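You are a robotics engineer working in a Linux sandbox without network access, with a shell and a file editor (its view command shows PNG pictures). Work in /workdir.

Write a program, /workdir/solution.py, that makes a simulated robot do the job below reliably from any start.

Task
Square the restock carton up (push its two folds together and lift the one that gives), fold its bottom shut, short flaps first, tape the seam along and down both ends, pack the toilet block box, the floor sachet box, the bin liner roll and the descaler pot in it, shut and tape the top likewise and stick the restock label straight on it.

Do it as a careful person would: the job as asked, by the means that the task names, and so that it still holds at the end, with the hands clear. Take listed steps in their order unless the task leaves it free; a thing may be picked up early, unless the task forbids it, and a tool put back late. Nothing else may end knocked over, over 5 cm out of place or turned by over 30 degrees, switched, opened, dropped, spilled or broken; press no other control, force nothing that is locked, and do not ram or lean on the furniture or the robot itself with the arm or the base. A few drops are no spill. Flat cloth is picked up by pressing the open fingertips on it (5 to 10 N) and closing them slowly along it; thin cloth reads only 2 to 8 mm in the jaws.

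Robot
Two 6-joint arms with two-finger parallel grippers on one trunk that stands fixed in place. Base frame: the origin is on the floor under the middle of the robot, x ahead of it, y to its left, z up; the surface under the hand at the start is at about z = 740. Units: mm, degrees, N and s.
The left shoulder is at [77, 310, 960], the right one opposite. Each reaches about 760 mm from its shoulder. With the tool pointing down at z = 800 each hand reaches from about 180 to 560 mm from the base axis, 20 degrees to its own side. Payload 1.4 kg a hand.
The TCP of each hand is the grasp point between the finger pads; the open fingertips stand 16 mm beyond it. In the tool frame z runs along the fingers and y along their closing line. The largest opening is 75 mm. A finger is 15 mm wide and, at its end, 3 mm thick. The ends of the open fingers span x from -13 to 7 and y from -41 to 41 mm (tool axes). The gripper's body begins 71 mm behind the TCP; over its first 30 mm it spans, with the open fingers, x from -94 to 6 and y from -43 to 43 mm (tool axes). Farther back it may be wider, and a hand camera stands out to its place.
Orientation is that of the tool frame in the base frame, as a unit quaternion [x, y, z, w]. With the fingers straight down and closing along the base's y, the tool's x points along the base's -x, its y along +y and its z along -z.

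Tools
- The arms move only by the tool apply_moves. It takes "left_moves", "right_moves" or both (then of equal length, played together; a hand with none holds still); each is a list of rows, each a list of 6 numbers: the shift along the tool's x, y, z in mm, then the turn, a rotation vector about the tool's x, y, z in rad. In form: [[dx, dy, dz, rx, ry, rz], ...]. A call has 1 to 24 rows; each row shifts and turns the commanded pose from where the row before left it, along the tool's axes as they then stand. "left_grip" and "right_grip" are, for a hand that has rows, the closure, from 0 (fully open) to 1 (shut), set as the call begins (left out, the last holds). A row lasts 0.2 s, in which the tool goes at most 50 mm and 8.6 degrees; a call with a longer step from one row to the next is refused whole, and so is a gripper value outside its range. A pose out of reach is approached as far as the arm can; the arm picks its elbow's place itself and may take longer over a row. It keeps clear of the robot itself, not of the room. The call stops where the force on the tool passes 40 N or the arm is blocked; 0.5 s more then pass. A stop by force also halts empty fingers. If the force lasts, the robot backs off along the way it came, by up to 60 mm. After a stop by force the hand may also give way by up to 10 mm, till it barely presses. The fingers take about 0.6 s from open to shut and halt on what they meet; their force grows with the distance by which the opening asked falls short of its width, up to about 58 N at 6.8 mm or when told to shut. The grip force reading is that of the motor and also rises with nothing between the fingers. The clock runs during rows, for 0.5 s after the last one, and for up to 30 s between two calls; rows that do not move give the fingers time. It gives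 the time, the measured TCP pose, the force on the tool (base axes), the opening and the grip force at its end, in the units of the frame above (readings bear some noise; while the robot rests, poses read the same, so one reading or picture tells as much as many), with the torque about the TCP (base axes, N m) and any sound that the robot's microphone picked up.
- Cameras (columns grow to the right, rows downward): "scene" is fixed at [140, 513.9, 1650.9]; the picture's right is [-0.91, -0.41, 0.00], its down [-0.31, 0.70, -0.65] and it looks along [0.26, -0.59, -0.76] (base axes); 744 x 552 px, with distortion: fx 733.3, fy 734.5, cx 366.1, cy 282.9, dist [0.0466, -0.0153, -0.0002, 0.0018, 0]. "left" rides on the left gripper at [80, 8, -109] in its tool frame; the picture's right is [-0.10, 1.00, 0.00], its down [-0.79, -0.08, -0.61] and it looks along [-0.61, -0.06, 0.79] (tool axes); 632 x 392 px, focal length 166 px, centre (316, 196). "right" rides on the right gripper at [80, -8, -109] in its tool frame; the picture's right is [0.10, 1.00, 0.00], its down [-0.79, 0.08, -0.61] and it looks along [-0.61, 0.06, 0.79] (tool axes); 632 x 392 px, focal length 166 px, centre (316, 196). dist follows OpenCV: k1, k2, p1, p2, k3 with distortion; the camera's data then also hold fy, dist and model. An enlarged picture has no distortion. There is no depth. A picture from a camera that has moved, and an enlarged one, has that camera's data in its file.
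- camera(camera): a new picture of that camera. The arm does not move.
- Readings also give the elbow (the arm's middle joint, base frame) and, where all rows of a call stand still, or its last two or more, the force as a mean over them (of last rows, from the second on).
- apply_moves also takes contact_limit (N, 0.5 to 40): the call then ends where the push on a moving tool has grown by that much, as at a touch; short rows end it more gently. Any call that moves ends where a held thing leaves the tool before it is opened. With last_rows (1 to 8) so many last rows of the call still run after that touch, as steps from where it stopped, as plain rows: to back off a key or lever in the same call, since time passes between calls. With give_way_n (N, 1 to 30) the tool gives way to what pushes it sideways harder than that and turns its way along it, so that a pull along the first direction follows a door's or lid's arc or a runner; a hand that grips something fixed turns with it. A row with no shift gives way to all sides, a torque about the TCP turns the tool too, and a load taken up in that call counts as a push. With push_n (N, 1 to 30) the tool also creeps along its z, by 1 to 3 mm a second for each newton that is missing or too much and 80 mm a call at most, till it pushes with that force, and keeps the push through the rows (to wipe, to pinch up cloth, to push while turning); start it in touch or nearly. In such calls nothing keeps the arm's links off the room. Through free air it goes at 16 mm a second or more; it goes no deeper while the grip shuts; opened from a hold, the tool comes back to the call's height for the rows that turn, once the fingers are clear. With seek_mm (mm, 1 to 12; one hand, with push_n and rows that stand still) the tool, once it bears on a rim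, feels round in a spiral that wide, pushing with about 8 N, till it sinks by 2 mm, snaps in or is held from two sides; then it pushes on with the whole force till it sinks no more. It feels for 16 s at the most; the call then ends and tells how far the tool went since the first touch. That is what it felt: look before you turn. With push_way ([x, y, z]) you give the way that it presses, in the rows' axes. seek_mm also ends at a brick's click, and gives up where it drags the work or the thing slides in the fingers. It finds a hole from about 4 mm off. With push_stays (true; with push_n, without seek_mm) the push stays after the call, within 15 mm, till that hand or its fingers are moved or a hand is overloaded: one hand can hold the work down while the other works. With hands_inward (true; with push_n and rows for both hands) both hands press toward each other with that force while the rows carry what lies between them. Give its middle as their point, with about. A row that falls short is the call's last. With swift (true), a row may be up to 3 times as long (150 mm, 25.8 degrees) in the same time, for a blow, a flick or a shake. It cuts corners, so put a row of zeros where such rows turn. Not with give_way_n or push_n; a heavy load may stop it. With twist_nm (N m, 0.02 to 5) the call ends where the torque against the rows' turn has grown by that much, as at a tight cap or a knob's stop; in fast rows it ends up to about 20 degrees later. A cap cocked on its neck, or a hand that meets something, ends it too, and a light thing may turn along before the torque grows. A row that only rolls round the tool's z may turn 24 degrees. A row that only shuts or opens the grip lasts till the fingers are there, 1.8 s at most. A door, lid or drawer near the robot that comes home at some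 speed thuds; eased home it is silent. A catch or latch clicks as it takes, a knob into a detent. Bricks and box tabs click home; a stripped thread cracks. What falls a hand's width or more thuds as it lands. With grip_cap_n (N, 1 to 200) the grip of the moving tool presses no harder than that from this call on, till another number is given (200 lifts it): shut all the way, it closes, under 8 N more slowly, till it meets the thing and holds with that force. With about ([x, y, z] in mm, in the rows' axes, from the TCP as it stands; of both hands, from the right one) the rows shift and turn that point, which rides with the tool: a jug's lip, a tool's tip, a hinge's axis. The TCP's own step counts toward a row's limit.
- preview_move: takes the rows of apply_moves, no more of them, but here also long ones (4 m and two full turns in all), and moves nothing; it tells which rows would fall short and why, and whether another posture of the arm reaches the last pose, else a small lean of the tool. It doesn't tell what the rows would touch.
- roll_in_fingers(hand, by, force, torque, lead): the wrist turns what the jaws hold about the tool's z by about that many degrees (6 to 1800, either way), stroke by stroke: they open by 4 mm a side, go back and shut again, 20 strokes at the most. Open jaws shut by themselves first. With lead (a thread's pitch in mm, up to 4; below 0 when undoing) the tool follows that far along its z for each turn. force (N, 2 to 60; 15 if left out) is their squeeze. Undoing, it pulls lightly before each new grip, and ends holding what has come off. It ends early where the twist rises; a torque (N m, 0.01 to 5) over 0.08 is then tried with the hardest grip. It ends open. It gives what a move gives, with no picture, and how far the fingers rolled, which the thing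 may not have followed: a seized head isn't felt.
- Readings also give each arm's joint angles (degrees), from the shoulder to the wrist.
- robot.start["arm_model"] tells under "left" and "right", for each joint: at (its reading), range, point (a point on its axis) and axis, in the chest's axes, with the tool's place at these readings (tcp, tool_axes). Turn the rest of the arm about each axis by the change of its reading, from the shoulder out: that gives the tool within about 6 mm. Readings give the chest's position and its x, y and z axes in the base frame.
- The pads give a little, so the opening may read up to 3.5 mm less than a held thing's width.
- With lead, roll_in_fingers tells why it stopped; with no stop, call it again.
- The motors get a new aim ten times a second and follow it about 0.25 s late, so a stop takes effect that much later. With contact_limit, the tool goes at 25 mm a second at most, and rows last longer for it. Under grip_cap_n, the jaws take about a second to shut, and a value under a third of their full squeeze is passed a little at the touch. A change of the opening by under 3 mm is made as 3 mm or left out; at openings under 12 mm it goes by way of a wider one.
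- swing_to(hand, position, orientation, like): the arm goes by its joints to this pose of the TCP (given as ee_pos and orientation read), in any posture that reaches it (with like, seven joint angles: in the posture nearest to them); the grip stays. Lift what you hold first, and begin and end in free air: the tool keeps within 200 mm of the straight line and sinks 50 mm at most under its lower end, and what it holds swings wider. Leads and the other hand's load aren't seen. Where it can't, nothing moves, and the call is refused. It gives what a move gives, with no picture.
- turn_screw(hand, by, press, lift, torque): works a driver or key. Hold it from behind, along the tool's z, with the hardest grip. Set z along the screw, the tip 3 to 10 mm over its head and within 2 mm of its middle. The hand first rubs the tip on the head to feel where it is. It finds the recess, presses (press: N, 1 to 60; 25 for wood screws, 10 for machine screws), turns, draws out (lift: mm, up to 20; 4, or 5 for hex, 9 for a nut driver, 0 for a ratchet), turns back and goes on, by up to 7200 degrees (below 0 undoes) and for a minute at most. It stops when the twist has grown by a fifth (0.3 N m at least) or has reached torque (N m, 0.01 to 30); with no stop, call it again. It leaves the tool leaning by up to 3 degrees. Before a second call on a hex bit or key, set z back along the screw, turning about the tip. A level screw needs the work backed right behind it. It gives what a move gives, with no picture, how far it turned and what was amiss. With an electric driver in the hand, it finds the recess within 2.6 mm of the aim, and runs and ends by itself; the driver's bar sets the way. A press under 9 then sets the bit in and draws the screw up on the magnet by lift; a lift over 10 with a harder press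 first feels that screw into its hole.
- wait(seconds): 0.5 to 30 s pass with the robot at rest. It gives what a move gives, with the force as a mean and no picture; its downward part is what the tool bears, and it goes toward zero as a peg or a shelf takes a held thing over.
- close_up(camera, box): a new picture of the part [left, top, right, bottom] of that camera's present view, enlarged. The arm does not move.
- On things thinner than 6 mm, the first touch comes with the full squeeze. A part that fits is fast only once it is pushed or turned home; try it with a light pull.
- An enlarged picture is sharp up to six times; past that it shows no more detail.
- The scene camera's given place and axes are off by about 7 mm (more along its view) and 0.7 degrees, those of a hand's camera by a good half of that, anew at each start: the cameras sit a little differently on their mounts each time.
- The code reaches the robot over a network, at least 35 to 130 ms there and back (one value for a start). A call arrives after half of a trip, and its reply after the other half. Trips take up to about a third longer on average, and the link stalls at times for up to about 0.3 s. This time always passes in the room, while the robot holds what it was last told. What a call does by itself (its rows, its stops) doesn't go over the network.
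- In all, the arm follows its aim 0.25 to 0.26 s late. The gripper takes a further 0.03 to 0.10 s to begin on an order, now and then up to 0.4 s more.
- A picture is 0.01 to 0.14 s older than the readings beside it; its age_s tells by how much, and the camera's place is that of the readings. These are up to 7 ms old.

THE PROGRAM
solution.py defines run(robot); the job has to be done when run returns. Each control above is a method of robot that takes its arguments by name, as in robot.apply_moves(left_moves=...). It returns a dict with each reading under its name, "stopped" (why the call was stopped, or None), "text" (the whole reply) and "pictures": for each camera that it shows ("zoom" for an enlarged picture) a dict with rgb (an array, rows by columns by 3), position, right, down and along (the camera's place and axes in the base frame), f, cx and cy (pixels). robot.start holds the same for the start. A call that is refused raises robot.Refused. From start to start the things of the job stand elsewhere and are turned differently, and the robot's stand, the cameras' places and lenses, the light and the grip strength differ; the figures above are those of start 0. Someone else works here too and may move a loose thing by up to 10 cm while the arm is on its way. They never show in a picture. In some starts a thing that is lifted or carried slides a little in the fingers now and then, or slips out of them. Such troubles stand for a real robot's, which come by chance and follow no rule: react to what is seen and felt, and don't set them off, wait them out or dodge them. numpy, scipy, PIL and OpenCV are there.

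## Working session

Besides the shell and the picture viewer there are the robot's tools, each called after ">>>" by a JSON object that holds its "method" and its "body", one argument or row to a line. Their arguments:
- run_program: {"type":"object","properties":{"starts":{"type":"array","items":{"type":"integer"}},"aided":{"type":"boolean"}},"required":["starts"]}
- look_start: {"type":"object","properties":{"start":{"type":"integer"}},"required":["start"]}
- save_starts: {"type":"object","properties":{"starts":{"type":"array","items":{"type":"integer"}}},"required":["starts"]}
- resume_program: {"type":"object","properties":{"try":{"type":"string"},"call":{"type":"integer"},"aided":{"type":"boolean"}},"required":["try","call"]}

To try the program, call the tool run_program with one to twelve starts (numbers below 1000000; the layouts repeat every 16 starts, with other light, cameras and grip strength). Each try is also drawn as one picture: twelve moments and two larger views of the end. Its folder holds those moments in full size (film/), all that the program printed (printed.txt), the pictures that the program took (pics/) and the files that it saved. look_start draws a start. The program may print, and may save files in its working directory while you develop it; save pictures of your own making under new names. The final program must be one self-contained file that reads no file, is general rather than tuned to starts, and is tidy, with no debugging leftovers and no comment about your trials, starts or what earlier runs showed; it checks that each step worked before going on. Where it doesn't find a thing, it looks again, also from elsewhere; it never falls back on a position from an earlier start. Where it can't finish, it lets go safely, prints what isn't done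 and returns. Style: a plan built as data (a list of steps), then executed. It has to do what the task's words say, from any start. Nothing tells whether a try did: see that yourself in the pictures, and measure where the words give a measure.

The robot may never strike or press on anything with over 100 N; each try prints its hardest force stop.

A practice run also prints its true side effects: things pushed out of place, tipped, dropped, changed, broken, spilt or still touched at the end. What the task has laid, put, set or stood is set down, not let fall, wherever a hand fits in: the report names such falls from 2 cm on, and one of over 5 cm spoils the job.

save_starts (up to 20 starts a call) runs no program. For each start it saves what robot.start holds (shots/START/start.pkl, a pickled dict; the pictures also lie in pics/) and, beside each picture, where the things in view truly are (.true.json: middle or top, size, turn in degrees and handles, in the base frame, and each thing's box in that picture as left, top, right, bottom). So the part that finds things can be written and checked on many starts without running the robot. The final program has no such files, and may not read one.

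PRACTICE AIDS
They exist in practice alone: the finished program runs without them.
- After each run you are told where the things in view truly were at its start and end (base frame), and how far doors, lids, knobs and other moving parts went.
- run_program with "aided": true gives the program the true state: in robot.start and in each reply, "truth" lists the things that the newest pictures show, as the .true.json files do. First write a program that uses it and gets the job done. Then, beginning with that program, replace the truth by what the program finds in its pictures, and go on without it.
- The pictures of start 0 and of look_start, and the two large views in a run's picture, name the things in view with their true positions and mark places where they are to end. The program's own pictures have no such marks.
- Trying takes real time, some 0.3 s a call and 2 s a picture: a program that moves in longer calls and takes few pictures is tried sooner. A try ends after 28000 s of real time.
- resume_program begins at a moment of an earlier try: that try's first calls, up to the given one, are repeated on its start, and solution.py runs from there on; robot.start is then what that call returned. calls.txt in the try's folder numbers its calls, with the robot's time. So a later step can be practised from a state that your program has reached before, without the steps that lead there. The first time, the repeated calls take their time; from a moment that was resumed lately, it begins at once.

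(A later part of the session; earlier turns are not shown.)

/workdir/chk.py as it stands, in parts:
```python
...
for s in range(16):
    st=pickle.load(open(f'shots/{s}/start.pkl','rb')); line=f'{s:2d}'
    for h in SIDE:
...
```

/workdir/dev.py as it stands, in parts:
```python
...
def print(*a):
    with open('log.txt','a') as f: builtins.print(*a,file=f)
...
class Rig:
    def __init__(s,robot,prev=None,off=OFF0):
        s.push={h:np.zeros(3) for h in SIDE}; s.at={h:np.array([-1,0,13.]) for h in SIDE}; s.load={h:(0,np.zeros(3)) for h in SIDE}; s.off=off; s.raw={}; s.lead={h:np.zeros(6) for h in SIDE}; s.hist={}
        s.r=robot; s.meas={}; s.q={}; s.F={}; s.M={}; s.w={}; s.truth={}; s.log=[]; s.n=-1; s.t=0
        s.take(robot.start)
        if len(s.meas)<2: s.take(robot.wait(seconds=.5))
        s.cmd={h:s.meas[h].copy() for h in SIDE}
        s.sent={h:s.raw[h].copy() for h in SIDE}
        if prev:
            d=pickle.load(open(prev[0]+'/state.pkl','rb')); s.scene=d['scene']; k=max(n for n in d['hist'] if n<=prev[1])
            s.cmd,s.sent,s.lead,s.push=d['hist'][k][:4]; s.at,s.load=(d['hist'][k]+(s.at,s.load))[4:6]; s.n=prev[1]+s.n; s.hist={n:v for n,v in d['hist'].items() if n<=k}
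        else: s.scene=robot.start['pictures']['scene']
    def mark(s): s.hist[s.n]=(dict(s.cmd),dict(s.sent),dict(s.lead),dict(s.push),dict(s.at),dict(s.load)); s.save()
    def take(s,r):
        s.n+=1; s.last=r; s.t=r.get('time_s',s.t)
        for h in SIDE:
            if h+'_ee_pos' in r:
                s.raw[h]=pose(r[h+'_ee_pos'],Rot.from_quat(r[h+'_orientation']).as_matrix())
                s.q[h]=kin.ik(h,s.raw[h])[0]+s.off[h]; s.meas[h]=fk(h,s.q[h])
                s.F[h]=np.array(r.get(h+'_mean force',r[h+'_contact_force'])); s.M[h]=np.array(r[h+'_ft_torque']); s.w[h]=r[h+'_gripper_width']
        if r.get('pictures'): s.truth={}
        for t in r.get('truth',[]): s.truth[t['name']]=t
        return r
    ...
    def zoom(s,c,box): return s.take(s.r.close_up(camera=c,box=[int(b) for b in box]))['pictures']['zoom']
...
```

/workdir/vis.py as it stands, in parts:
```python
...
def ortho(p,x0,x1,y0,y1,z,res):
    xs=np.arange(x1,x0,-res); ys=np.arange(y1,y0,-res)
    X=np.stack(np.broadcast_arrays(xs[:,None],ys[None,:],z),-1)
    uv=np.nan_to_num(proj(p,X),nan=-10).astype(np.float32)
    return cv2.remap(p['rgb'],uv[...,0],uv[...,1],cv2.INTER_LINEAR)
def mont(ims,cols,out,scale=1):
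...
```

```bash
cd /workdir; python3 -c "
from vis import *
import glob
fs=sorted(glob.glob('runs/002_start0/pics/*zoom.png'))
mont(fs,4,'v/a.png',.6)
"
```

```text
(no output)
```

View /workdir/v/a.png

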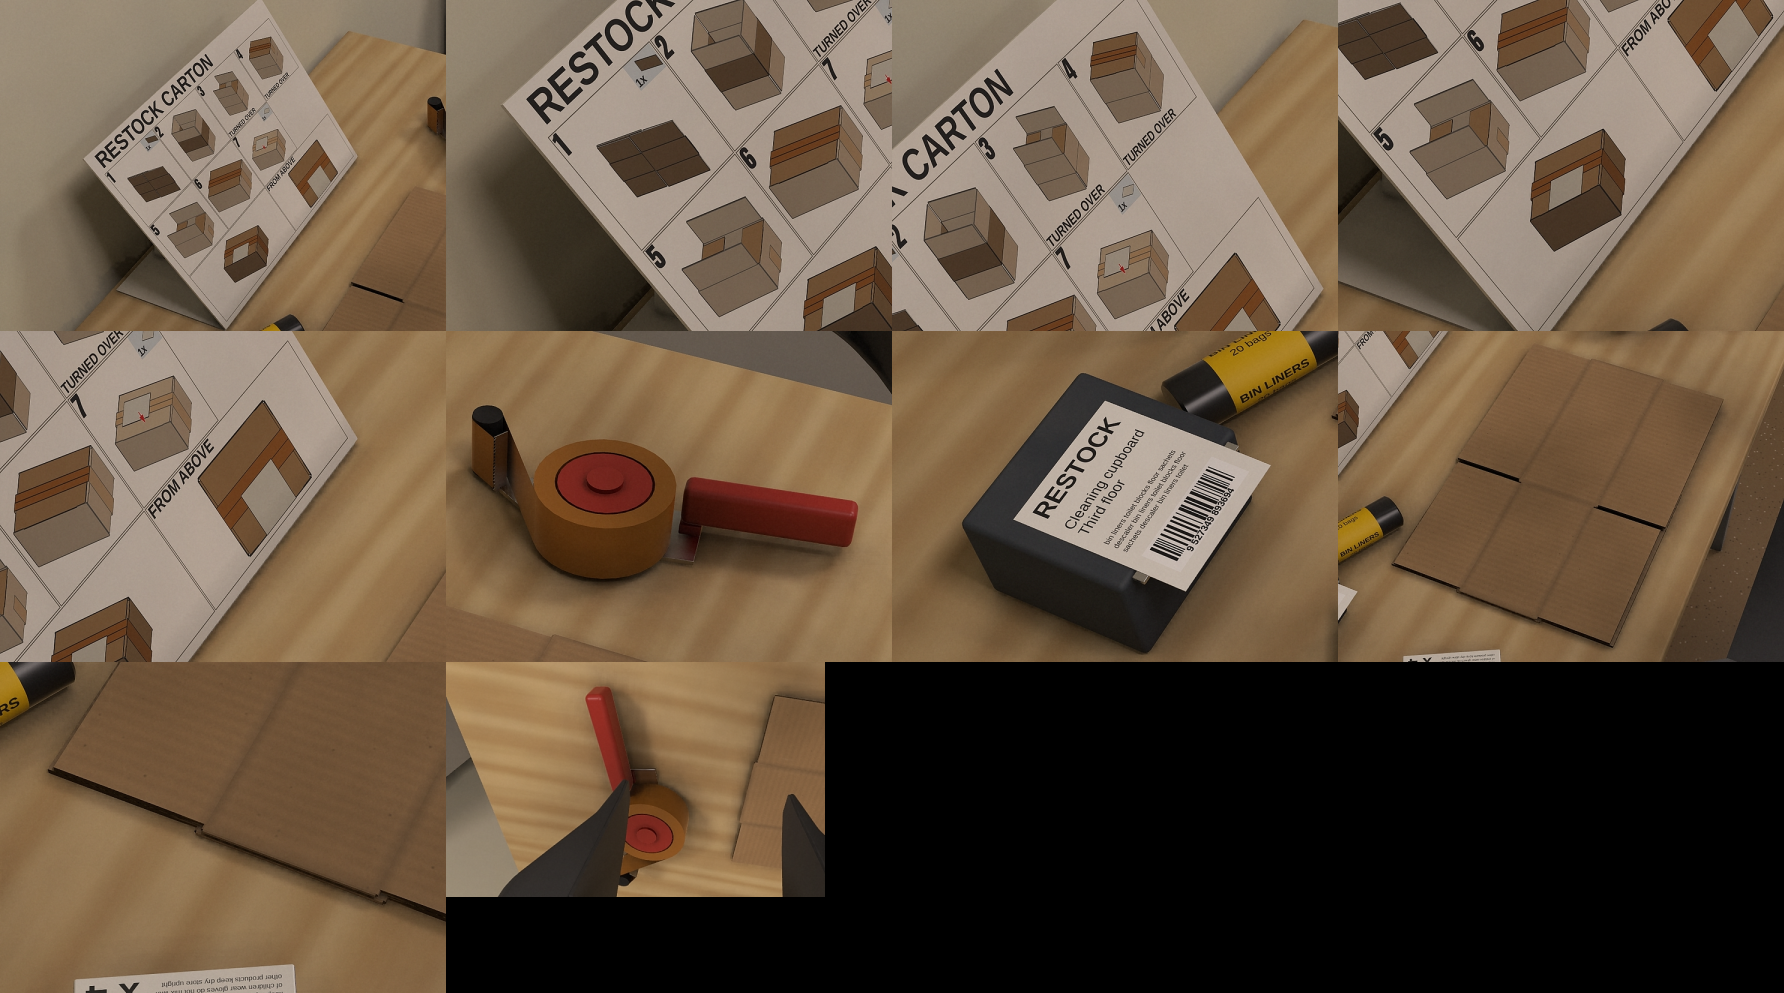

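```bash
cd /workdir; python3 - <<'E'
from vis import *
import pickle
ims=[]
for s in range(16):
    st=pickle.load(open(f'shots/{s}/start.pkl','rb'))
    p={k:(np.array(v) if isinstance(v,list) else v) for k,v in st['pictures']['scene'].items()}
    im=ortho(p,100,900,-900,450,740,3).copy()
    def px(x,y): return (int((450-y)/3),int((900-x)/3))
    cv2.rectangle(im,px(585,120),px(315,-120),(0,255,0),1)
    cv2.circle(im,px(60,300),3,(0,255,255),-1)
    cv2.putText(im,str(s),(5,20),0,.7,(0,255,255),2)
    ims.append(im)
mont(ims,4,'v/a.png')
E
```

```text
(no output)
```

View /workdir/v/a.png

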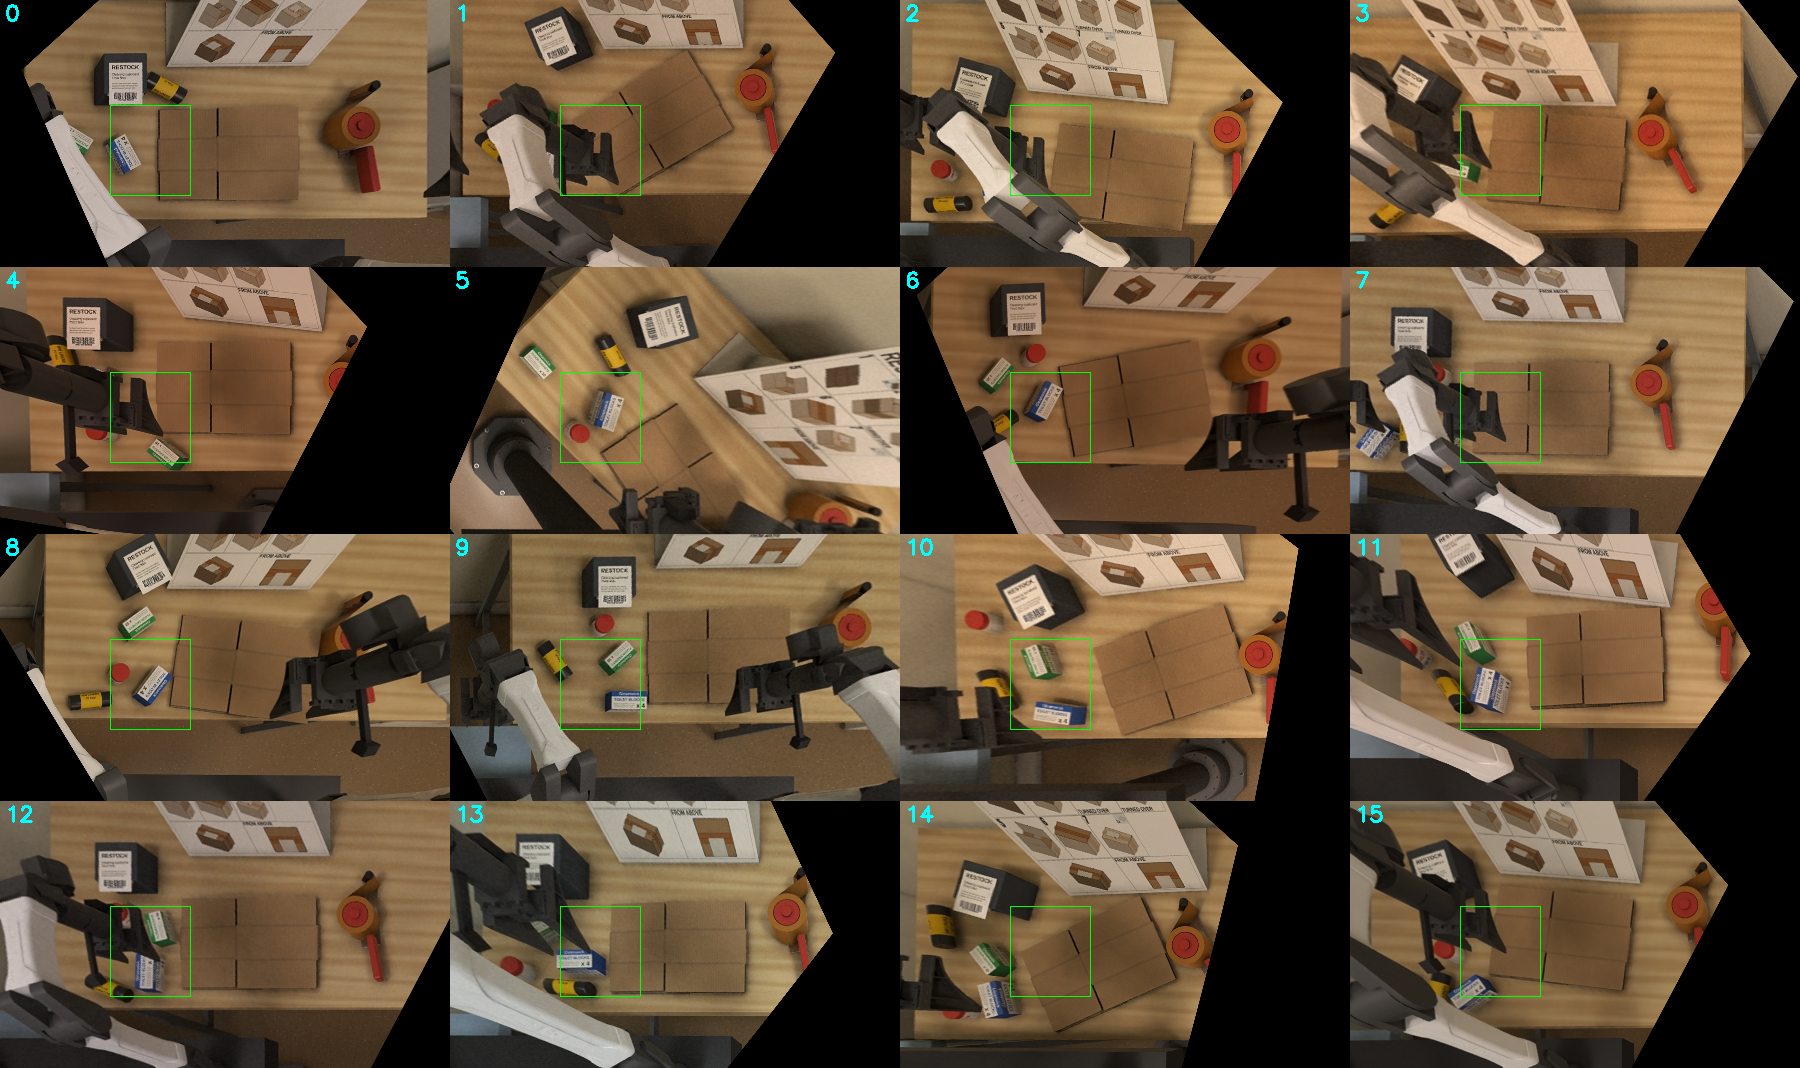

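```bash
cd /workdir; cat > core.py <<'E'
import cv2
import numpy as np
from scipy import ndimage, optimize, sparse
from scipy.spatial.transform import Rotation

UP = np.array([0.0, 0.0, 1.0])
NONE = np.zeros(3)
TABLE = 740.0


class Failed(Exception):
    """A step did not work."""


# ---------------------------------------------------------------- geometry

def unit(v):
    v = np.asarray(v, float)
    return v / np.linalg.norm(v, axis=-1, keepdims=True)


def cos(deg):
    return np.cos(np.radians(deg))


def sin(deg):
    return np.sin(np.radians(deg))


def wrap(deg, period=360):
    return (deg + period / 2) % period - period / 2


def level(heading):
    """Horizontal unit vector(s) with this heading."""
    return np.stack([cos(heading), sin(heading), 0.0 * np.asarray(heading)], -1)


def heading(v):
    return np.degrees(np.arctan2(v[..., 1], v[..., 0]))


def spin(axis, deg):
    """Rotation matrices about an axis."""
    vectors = unit(axis) * np.radians(deg)[..., None]
    return Rotation.from_rotvec(vectors.reshape(-1, 3)).as_matrix().reshape(vectors.shape + (3,))


def axes(z, x):
    """Rotation whose z is given and whose x is as near as can be to the one given."""
    z, x = np.broadcast_arrays(unit(z), x)
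    y = unit(np.cross(z, x))
    return np.stack([np.cross(y, z), y, z], -1)


def pose(point, R=np.eye(3), at=NONE):
    """Pose(s) with orientation R that put the local point `at` on `point`."""
    origin = point - (R @ np.asarray(at, float)[..., None])[..., 0]
    T = np.zeros(origin.shape[:-1] + (4, 4))
    T[..., :3, :3], T[..., :3, 3], T[..., 3, 3] = R, origin, 1
    return T


def place(T, points):
    return np.asarray(points, float) @ np.swapaxes(T[..., :3, :3], -1, -2) + (
        T[..., :3, 3] if np.ndim(points) == 1 else T[..., None, :3, 3])


def shifted(T, by):
    return pose(T[..., :3, 3] + by, T[..., :3, :3])


def step(A, B):
    """Shift and rotation vector that lead from pose A to pose B, in A's axes."""
    D = np.linalg.inv(A) @ B
    return np.r_[D[:3, 3], Rotation.from_matrix(D[:3, :3]).as_rotvec()]


def between(A, B, t):
    s = step(A, B) * t
    return A @ pose(s[:3], Rotation.from_rotvec(s[3:]).as_matrix())


def pieces(A, B, mm, deg):
    """How many steps of this length and angle it takes from A to B."""
    s = step(A, B)
    return int(np.ceil(max(np.linalg.norm(s[:3]) / mm, np.degrees(np.linalg.norm(s[3:])) / deg, 1)))


def block(T, size, centre=NONE):
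    """An obstacle: a box of this size about a point of the frame T."""
    return place(T, centre), T[:3, :3], np.asarray(size) / 2


def clearance(centres, radii, obstacles):
    """Smallest gap between spheres and obstacles, which are blocks or (centres, radii) of spheres."""
    c = centres.astype(np.float32)
    gap = np.full(c.shape[:-1], 999, np.float32)
    for obstacle in obstacles:
        parts = [np.asarray(part, np.float32) for part in obstacle]
        if len(parts) == 3:
            d = np.abs((c - parts[0]) @ parts[1]) - parts[2]
            out = np.maximum(d, 0)
            deep = np.maximum(np.maximum(d[..., 0], d[..., 1]), d[..., 2])
            gap = np.minimum(gap, np.sqrt(np.einsum('...i,...i', out, out)) + np.minimum(deep, 0))
        else:
            d = (c * c).sum(-1)[..., None] - 2 * c @ parts[0].T + (parts[0] ** 2).sum(-1)
            gap = np.minimum(gap, (np.sqrt(np.maximum(d, 0)) - parts[1]).min(-1))
    return (gap - radii).min(-1)


# ---------------------------------------------------------------- arms

LOW = np.array([-148, -88, 2, -88, 2, -118.0])
HIGH = np.array([173, 118, 175, 88, 178, 118.0])
UPPER, FORE, FORE_BEND, WRIST, HAND, HAND_ASIDE = 264.0, 252.3, 13.76, 166.4, 73.8, 44.2
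FRICTION = np.array([0.26, 0.72, 0.5, 0.45, 0.45, 0.35])        # degrees by which a joint trails
STIFFNESS = np.array([80, 80, 80, 11.5, 11.5, 11.0])            # N m per radian
SWEEP = np.array([8, 8, 6, 4, 3, 2.5])                          # mm that a degree sweeps
TIP = np.array([-1.0, 0.0, 13.0])
FINGER = [(-4, 12, 3), (2, 12, 3), (-14, 0, 4), (2, 0, 4), (-23, -10, 5), (2, -10, 5), (-31, -20, 6.5),
          (-14, -20, 6.5), (1, -20, 6.5), (-42, -30, 8.5), (0, -30, 8.5), (-54, -40, 11), (-28, -40, 11),
          (-1, -40, 11), (-80, -60, 16), (-44, -60, 16), (-6, -60, 16)]
TRUNK = block(pose([0, 0, 895]), (250, 800, 40))
NOTHING = np.zeros((0, 4))


class Arm:
    """Shape, kinematics and state of one arm. Poses are true ones: the readings, corrected."""

    def __init__(self, name):
        self.name, self.side = name, 1 if name == 'left' else -1
        self.offset, self.base = np.zeros(6), np.zeros(3)
        self.held, self.weight = NOTHING, (0.0, NONE)
        self.point, self.push, self.lead = TIP, NONE, np.zeros(6)
        self.read = self.sent = self.aim = self.width = self.force = None

    def links(self, q, true=True):
        """Shoulder, elbow, wrist joints and tool pose for these joint angles."""
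        out, across = level(-self.side * q[..., 0]), level(90 - self.side * q[..., 0])

        def along(deg):
            return sin(deg)[..., None] * out + cos(deg)[..., None] * UP

        pitch, yaw, roll = q[..., 1:4].sum(-1), self.side * (q[..., 4:5] - 90), -self.side * q[..., 5:6]
        shoulder = np.array([60, 300 * self.side, 960]) + self.base * true + 20 * out
        elbow = shoulder + UPPER * along(q[..., 1])
        knuckle = elbow + FORE * along(q[..., 1] + q[..., 2] - FORE_BEND)
        wrist = knuckle + WRIST * along(pitch)
        z, n = along(pitch) * cos(yaw) + across * sin(yaw), along(pitch - 90)
        x = -n * cos(roll) - np.cross(z, n) * sin(roll)
        return shoulder, elbow, knuckle, wrist, pose(wrist + HAND * z + HAND_ASIDE * x, axes(z, x))

    def tool(self, q, true=True):
        return self.links(q, true)[-1]

    def joints(self, T, true=True):
        """Joint angles for tool poses, and how far inside their ranges they are."""
        x, z = T[..., :3, 0], T[..., :3, 2]
        w = T[..., :3, 3] - HAND * z - HAND_ASIDE * x - [60, 300 * self.side, 960] - self.base * true
        turn = heading(w)
        pitch = np.degrees(np.arctan2((z * level(turn)).sum(-1), z[..., 2]))
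        pitch = wrap(pitch - 110) + 110
        yaw = np.degrees(np.arcsin(np.clip((z * level(turn + 90)).sum(-1), -1, 1)))
        r = np.hypot(w[..., 0], w[..., 1]) - 20 - WRIST * sin(pitch)
        h = w[..., 2] - WRIST * cos(pitch)
        span = np.hypot(r, h)
        bend = np.degrees(np.arccos(np.clip((span ** 2 - UPPER ** 2 - FORE ** 2) / (2 * UPPER * FORE), -1, 1)))
        lift = np.degrees(np.arctan2(r, h) - np.arctan2(FORE * sin(bend), UPPER + FORE * cos(bend)))
        m = cos(pitch)[..., None] * level(turn) - sin(pitch)[..., None] * UP
        roll = np.degrees(np.arctan2((np.cross(m, x) * z).sum(-1), (m * x).sum(-1)))
        q = np.stack([-self.side * turn, lift, bend + FORE_BEND, pitch - lift - bend - FORE_BEND,
                      90 + self.side * yaw, -self.side * roll], -1)
        room = np.minimum(q - LOW - self.offset.clip(0), HIGH + self.offset.clip(None, 0) - q).min(-1)
        return q, np.minimum(room, (UPPER + FORE - span) / 1.5)

    @property
    def q(self):
        return self.read + self.offset

    @property
    def now(self):
        return self.tool(self.q)

    @property
    def tip(self):
        return place(self.now, TIP)

    def flex(self, q, force, at):
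        """Degrees by which the joints give when the tool's point `at` exerts this force."""
        points = place(self.tool(q + np.r_[np.zeros((1, 6)), np.eye(6) * 0.01]), at)
        return np.degrees((points[1:] - points[0]) @ force / np.radians(10) / STIFFNESS)

    def hand(self, width=None, bare=0):
        """Spheres (x, y, z, r) that fill the gripper and its load, less `bare` mm of the fingertips."""
        half = (self.width if width is None else width) / 2
        balls = [(x, s * min(half + r * (0.5 if z > 5 else 0.9), 50), z, r)
                 for x, z, r in FINGER for s in (1, -1) if z <= 15 - bare]
        balls += [(x, y, -82, 22) for x in (-76, -44, -12) for y in (-22, 22)]
        balls += [(-44, 0, -112, 31), (-44, 0, -140, 31), (87, 8 * self.side, -123, 21)]
        balls += [(x, 8 * self.side, -127, 9) for x in (10, 35, 58)]
        return np.r_[balls, self.held]

    def spheres(self, q, hand):
        shoulder, elbow, knuckle, wrist, T = self.links(q)
        limbs = [shoulder + (elbow - shoulder) * t for t in (0.4, 0.7, 1)]
        limbs += [elbow + (knuckle - elbow) * t for t in (0.2, 0.4, 0.6, 0.8, 1)]
        limbs += [knuckle + (wrist - knuckle) * t for t in (0.33, 0.66, 1)]
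        centres = np.concatenate([np.stack(limbs, -2), place(T, hand[:, :3])], -2)
        return centres, np.r_[45, 45, 50, 45, 42, 40, 38, 42, 40, 40, 42, hand[:, 3]]

    def body(self, T=None, width=None):
        """The arm as an obstacle, where it is or with its tool at T."""
        return self.spheres(self.q if T is None else self.joints(T)[0], self.hand(width))

    def rate(self, tracks, obstacles, hand):
        """Score candidate tracks (N, K, 4, 4) by joint room and by clearance; 0 is just feasible.

        `obstacles` holds one list for each of the K moments."""
        q, room = self.joints(tracks)
        jump = np.abs(np.diff(q, axis=1)).max((1, 2), initial=0)
        room = np.minimum(room.min(1), 70 - jump)
        gap = np.full(len(tracks), 25.0)
        for k in np.argsort(np.abs(np.linspace(-1, 1, tracks.shape[1])))[::-1]:
            alive = (room > 0) & (gap > -10)
            if alive.any():
                gap[alive] = np.minimum(gap[alive], clearance(*self.spheres(q[alive, k], hand), obstacles[k]))
        return np.minimum(room / 15, np.where(room > 0, gap / 12, -1))

    def route(self, goal, obstacles, hand, want=25):
        """Tool poses along a free way through joint space, found on a random road map."""
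        ends = np.array([self.joints(self.aim)[0], self.joints(goal)[0]])
        tight = clearance(*self.spheres(ends, hand), obstacles) - 3
        random = np.random.default_rng(0)

        def free(q):
            away = np.linalg.norm((q[:, None] - ends) * SWEEP, axis=-1)
            return clearance(*self.spheres(q, hand), obstacles) >= (tight + away / 12).min(1).clip(None, want)

        def line(a, b, mm):
            return np.linspace(a, b, int(np.linalg.norm((b - a) * SWEEP) / mm) + 2)

        for count in (0, 200, 600):
            about = ends[0] + random.uniform(-0.5, 1.5, (count, 1)).clip(0, 1) * (ends[1] - ends[0])
            nodes = about + random.normal(size=(count, 6)) * random.uniform(15, 170, (count, 1)) / SWEEP
            nodes = nodes.clip(LOW + [8, 8, 35, 10, 14, 10], HIGH - [8, 8, 8, 10, 14, 10])
            nodes = np.r_[ends, nodes[free(nodes) & (np.abs(self.joints(self.tool(nodes))[0] - nodes) < 1).all(1)]]
            cost = np.linalg.norm((nodes[:, None] - nodes) * SWEEP, axis=-1) + 40
            good = set()
            for _ in range(400):
                before = sparse.csgraph.dijkstra(cost, indices=1, return_predecessors=True)[1]
                if before[0] < 0:
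                    break
                chain = [0]
                while chain[-1] != 1:
                    chain.append(before[chain[-1]])
                for edge in zip(chain, chain[1:]):
                    if edge not in good and not free(line(*nodes[list(edge)], 14)).all():
                        cost[edge] = cost[edge[::-1]] = 0
                        break
                    good.add(edge)
                else:
                    way = [line(nodes[a], nodes[b], 30)[1:] for a, b in zip(chain, chain[1:])]
                    return list(self.tool(np.concatenate(way)))
        raise Failed(f'no free way for the {self.name} arm')


class Rig:
    """Moves the soft arms along true poses, leading the joints by their friction and their load."""

    def __init__(self, robot):
        self.robot = robot
        self.left, self.right = self.arms = Arm('left'), Arm('right')
        self.take(robot.start)
        for arm in self.arms:
            self.rest(arm)

    def take(self, reply):
        for arm in self.arms:
            if arm.name + '_ee_pos' in reply:
                R = Rotation.from_quat(reply[arm.name + '_orientation']).as_matrix()
                arm.read = arm.joints(pose(reply[arm.name + '_ee_pos'], R), true=False)[0]
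                arm.width = reply[arm.name + '_gripper_width']
                arm.force = np.array(reply[arm.name + '_contact_force'])
        return reply

    def other(self, arm):
        return self.right if arm is self.left else self.left

    @staticmethod
    def rest(arm):
        arm.aim, arm.sent, arm.lead, arm.push = arm.now, arm.tool(arm.read, true=False), np.zeros(6), NONE

    def move(self, tracks, push=None, width=None, mm=32, deg=6, **options):
        """Lead the arms together through their poses, ramping to the given pushes (N).

        Returns False if the robot stopped on the way."""
        push, width = push or {}, width or {}
        tracks = {arm: [arm.aim] + list(np.reshape(track, (-1, 4, 4))) for arm, track in tracks.items()}
        legs = len(next(iter(tracks.values()))) - 1
        ramp = max(np.linalg.norm(push.get(arm, arm.push) - arm.push) for arm in tracks) / 2 / legs
        counts = [max([int(np.ceil(ramp))] + [pieces(*track[k:k + 2], mm, deg) for track in tracks.values()])
                  for k in range(legs)]
        plans = {arm: self.commands(arm, track, counts, push.get(arm, arm.push)) for arm, track in tracks.items()}
        rows = [{arm: plan[0] for arm, plan in plans.items()}]
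        for k in range(1, sum(counts) + 1):
            n = max(pieces(plan[k - 1][0], plan[k][0], 48, 8.3) for plan in plans.values())
            rows += [{arm: (between(plan[k - 1][0], plan[k][0], (i + 1) / n), *plan[k][1:])
                      for arm, plan in plans.items()} for i in range(n)]
        for first in range(0, len(rows) - 1, 24):
            part, call = rows[first:first + 25], dict(options)
            for arm in tracks:
                call[arm.name + '_moves'] = [step(a[arm][0], b[arm][0]).tolist() for a, b in zip(part, part[1:])]
                if arm in width:
                    call[arm.name + '_grip'] = 1 - width[arm] / 75
                arm.sent, arm.aim, arm.lead, arm.push = part[-1][arm]
            if self.take(self.robot.apply_moves(**call))['stopped']:
                for arm in tracks:
                    self.rest(arm)
                return False
        return True

    @staticmethod
    def commands(arm, track, counts, push):
        """(pose to send, true aim, friction lead, push) for each row of a track."""
        aims = [between(track[k], track[k + 1], (i + 1) / n) for k, n in enumerate(counts) for i in range(n)]
        qs, room = arm.joints(np.array([arm.aim] + aims))
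        if room[1:].min() < min(room[0], 0) - 4:
            raise Failed(f'a pose is out of reach of the {arm.name} arm')
        plan = [(arm.sent, arm.aim, arm.lead, arm.push)]
        for aim, q, moved, force in zip(aims, qs[1:], np.diff(qs, axis=0), np.linspace(arm.push, push, len(qs))[1:]):
            lead = np.clip(plan[-1][2] + 2 * moved, -FRICTION, FRICTION)
            give = arm.flex(q, force, arm.point) + arm.flex(q, UP * arm.weight[0], arm.weight[1])
            order = np.clip(q - arm.offset + lead + give, LOW + 0.3, HIGH - 0.3)
            plan.append((arm.tool(order, true=False), aim, lead, force))
        return plan

    def go(self, arm, track, push=None, width=None, **options):
        return self.move({arm: track}, None if push is None else {arm: np.asarray(push, float)},
                         None if width is None else {arm: width}, **options)

    def travel(self, arm, goal, obstacles, width=None):
        """Go to a pose through free air."""
        hand = np.r_[arm.hand(), arm.hand(width)] if width is not None else arm.hand()
        way = arm.route(goal, [*obstacles, TRUNK, self.other(arm).body()], hand)
        if not self.go(arm, way, push=NONE, width=width, mm=40, deg=7):
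            raise Failed(f'the {arm.name} arm met something on its way')
E
cat > carton.py <<'E'
from core import *
# ---------------------------------------------------------------- the carton
LONG, WIDE, FLAP, BOARD = 240.0, 170.0, 85.0, 4.0
RIM = (46.5, 46.5, 51.0, 51.0)      # creases of the flaps, from the middle of the walls


def carton(T, upper=(0, 0, 0, 0), lower=(0, 0, 0, 0)):
    """The squared carton as blocks. T lies in its middle, x along the seam, z toward the `upper` flaps,
    whose angles (0 straight, 90 shut) are given in the order +x, -x, +y, -y."""
    blocks = []
    for k, out in enumerate(level(np.array([0, 180, 90, -90]))):
        middle, length = (out * LONG / 2, WIDE) if k < 2 else (out * WIDE / 2, LONG)
        blocks.append(block(T @ pose(middle, axes(UP, out)), (BOARD, length + BOARD, 2 * RIM[k])))
        for way, angle in ((UP, upper[k]), (-UP, lower[k])):
            along = cos(angle) * way - sin(angle) * out
            frame = pose(middle + way * RIM[k], axes(along, cos(angle) * out + sin(angle) * way))
            blocks.append(block(T @ frame, (BOARD, length - 6, FLAP), UP * FLAP / 2))
    return blocks
FLOOR = block(pose([500, 0, TABLE - 500]), (3000, 3000, 1000))
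def leaning(head, tilt, roll):
    """Fingers down, then leaning by `tilt` toward the heading `head`, rolled about their own line."""
    return spin(UP, head) @ spin([0, 1, 0], -np.asarray(tilt)) @ np.diag([-1.0, 1, -1]) @ spin(UP, roll)
def grid(*values):
    return [v.ravel() for v in np.meshgrid(*values, indexing='ij')]
def easel(x,y=-270,yaw=0):
    return block(pose([x,y,TABLE],spin(UP,yaw)@spin([0,1,0],25)),(100,430,300),[50,0,150])
E
cat > d1.py <<'E'
from carton import *
import time
np.set_printoptions(precision=1,suppress=True,linewidth=200)
L,R=Arm('left'),Arm('right')
def turn(arm,C,hd,z0,z1,zl,up,lo,Rs,verbose=True):
    e=level(hd); s=arm.side; inw=-s*e
    K=7; t=np.linspace(0,1,K)
    ph0,b0,b1,fl=grid(np.arange(-180,180,15),np.arange(-30,56,10),np.arange(-30,56,10),[1])
    ang=np.r_[0,0,90*t,90]; zs=np.r_[z0,z0+20,zl+0*t,z1]; tt=np.r_[0,0,t,1]
    # x0: tool x at zero tilt
    x0=(spin(e,ph0[:,None]+ang)@-UP)
    b=(b0[:,None]+(b1-b0)[:,None]*tt)[...,None]
    z=cos(b)*inw-sin(b)*x0; x=cos(b)*x0+sin(b)*inw
    P=np.stack([np.r_[C,zz] for zz in zs])
    T=pose(P-inw*125,axes(z,x),TIP)
    obs=[[FLOOR,TRUNK,easel(620)]+carton(pose(p,spin(e,a)@Rs),up,lo) for p,a in zip(P,ang)]
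    sc=arm.rate(T,obs,arm.hand(75,bare=30))
    i=np.argsort(-sc)[:4]
    return [(round(sc[k],2),ph0[k],b0[k],b1[k]) for k in i]
for C in ((450,0),(450,-130),(400,-130),(450,-230),(500,-130)):
  for hd in (90,105):
    e=level(hd); n=level(hd-90)
    for nm,z0,z1,Rs,up in (('1',827,876,axes(-n,e),(0,)*4),('2',876,827,axes(UP,e),(90,)*4),('3',827,793,axes(n,e),(90,)*4)):
        print(C,hd,nm,*[[tuple(float(v) for v in r) for r in turn(a,C,hd,z0,z1,915,up,(0,)*4,Rs)[:2]] for a in (L,R)])
E
time python3 d1.py
```

```text
(450, 0) 90 1 [(0.8, -45.0, -30.0, -20.0), (0.8, -45.0, -20.0, -20.0)] [(0.8, -45.0, -20.0, -20.0), (0.8, -45.0, -30.0, -20.0)]
(450, 0) 90 2 [(1.02, -60.0, -20.0, -20.0), (0.84, -60.0, -30.0, -20.0)] [(1.02, -60.0, -20.0, -20.0), (0.84, -60.0, -30.0, -20.0)]
(450, 0) 90 3 [(0.41, -60.0, -30.0, -30.0), (0.06, -45.0, -10.0, -20.0)] [(0.41, -60.0, -30.0, -30.0), (0.06, -45.0, -10.0, -20.0)]
(450, 0) 105 1 [(1.11, -30.0, -20.0, -10.0), (0.87, -30.0, -20.0, -20.0)] [(-1.0, 90.0, 20.0, 30.0), (-1.0, 90.0, 20.0, 20.0)]
(450, 0) 105 2 [(0.87, -30.0, -20.0, -20.0), (0.86, -45.0, -20.0, -10.0)] [(0.22, 90.0, 10.0, 30.0), (0.22, 90.0, 10.0, 20.0)]
(450, 0) 105 3 [(0.84, -30.0, -20.0, -30.0), (0.84, -45.0, -30.0, -30.0)] [(-1.0, 90.0, 40.0, 20.0), (-1.0, 90.0, 40.0, 30.0)]
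(450, -130) 90 1 [(1.32, -45.0, -20.0, -10.0), (1.18, -45.0, -20.0, -20.0)] [(-1.0, -75.0, -20.0, -30.0), (-1.0, -75.0, -20.0, -20.0)]
(450, -130) 90 2 [(1.31, -45.0, -20.0, -10.0), (1.18, -45.0, -20.0, -20.0)] [(-1.0, 105.0, 10.0, 50.0), (-1.0, 105.0, 50.0, 50.0)]
(450, -130) 90 3 [(0.84, -45.0, -20.0, -30.0), (0.84, -45.0, -30.0, -30.0)] [(-1.0, -75.0, -20.0, -20.0), (-1.0, -75.0, -20.0, -30.0)]
(450, -130) 105 1 [(1.41, -15.0, -20.0, -20.0), (1.4, -30.0, -20.0, -20.0)] [(-1.0, 90.0, 30.0, 50.0), (-1.0, 90.0, 40.0, 50.0)]
(450, -130) 105 2 [(1.44, -30.0, -20.0, -20.0), (1.44, -45.0, -20.0, -20.0)] [(-1.0, 90.0, 30.0, 50.0), (-1.0, 90.0, 50.0, 50.0)]
(450, -130) 105 3 [(0.84, -45.0, -30.0, -30.0), (0.84, -30.0, -20.0, -30.0)] [(-1.0, 90.0, 40.0, 50.0), (-1.0, 90.0, 30.0, 50.0)]
(400, -130) 90 1 [(1.34, -30.0, -20.0, -10.0), (0.96, -30.0, -20.0, -20.0)] [(0.49, 105.0, 20.0, 50.0), (0.47, 105.0, 20.0, 40.0)]
(400, -130) 90 2 [(1.33, -45.0, -20.0, -20.0), (1.31, -45.0, -20.0, -10.0)] [(0.49, 105.0, 20.0, 50.0), (0.49, 105.0, 30.0, 50.0)]
(400, -130) 90 3 [(0.84, -30.0, -30.0, -30.0), (0.84, -45.0, -30.0, -30.0)] [(0.49, 105.0, 20.0, 50.0), (0.47, 105.0, 20.0, 40.0)]
(400, -130) 105 1 [(0.91, -30.0, -20.0, -20.0), (0.84, -45.0, -30.0, -20.0)] [(-1.0, 105.0, 30.0, 50.0), (-1.0, 105.0, 40.0, 50.0)]
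(400, -130) 105 2 [(1.22, -30.0, -20.0, -20.0), (1.12, -45.0, -20.0, -20.0)] [(-1.0, 105.0, 20.0, 50.0), (-1.0, 90.0, 30.0, 50.0)]
(400, -130) 105 3 [(0.84, -30.0, -20.0, -30.0), (0.84, -45.0, -30.0, -30.0)] [(-1.0, 105.0, 20.0, 50.0), (-1.0, 105.0, 40.0, 50.0)]
(450, -230) 90 1 [(1.44, -15.0, -20.0, -10.0), (1.44, -30.0, -20.0, -10.0)] [(-1.19, 90.0, 30.0, 40.0), (-1.19, 90.0, 30.0, 30.0)]
(450, -230) 90 2 [(1.76, -30.0, -10.0, -10.0), (1.44, -60.0, -20.0, -20.0)] [(-1.0, 90.0, 30.0, 50.0), (-1.0, 90.0, 30.0, 40.0)]
(450, -230) 90 3 [(0.84, -30.0, -20.0, -30.0), (0.84, -30.0, -10.0, -30.0)] [(-1.19, 90.0, 30.0, 30.0), (-1.19, 90.0, 30.0, 50.0)]
(450, -230) 105 1 [(1.44, -30.0, -20.0, -20.0), (1.44, -15.0, -20.0, -20.0)] [(-1.87, 90.0, 40.0, 50.0), (-1.87, 90.0, 50.0, 50.0)]
(450, -230) 105 2 [(1.44, -30.0, -10.0, -20.0), (1.44, -45.0, -20.0, -20.0)] [(-1.87, 90.0, 40.0, 50.0), (-1.87, 90.0, 50.0, 50.0)]
(450, -230) 105 3 [(0.84, -45.0, -20.0, -30.0), (0.84, -30.0, -20.0, -30.0)] [(-1.87, 90.0, 40.0, 50.0), (-1.87, 90.0, 50.0, 50.0)]
(500, -130) 90 1 [(1.16, -45.0, -20.0, -10.0), (1.07, -45.0, -20.0, -20.0)] [(-1.0, 90.0, 30.0, 40.0), (-1.0, 90.0, 30.0, 50.0)]
(500, -130) 90 2 [(1.44, -60.0, -20.0, -20.0), (1.16, -45.0, -10.0, -10.0)] [(0.05, 90.0, 10.0, 50.0), (0.05, 90.0, 10.0, 40.0)]
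(500, -130) 90 3 [(0.84, -60.0, -30.0, -30.0), (0.84, -60.0, -20.0, -30.0)] [(-1.0, 105.0, 10.0, 40.0), (-1.0, 105.0, 40.0, 40.0)]
(500, -130) 105 1 [(1.44, -30.0, -20.0, -10.0), (1.44, -30.0, -20.0, -20.0)] [(-1.34, 90.0, 40.0, 50.0), (-1.34, 90.0, 30.0, 50.0)]
(500, -130) 105 2 [(1.44, -45.0, -20.0, -20.0), (1.44, -30.0, -20.0, -20.0)] [(-1.34, 90.0, 40.0, 50.0), (-1.34, 90.0, 30.0, 50.0)]
(500, -130) 105 3 [(0.84, -45.0, -20.0, -30.0), (0.84, -45.0, -30.0, -30.0)] [(-1.34, 90.0, 20.0, 50.0), (-1.34, 90.0, 30.0, 50.0)]
real	0m2.742s
user	0m2.581s
sys	0m0.253s
```

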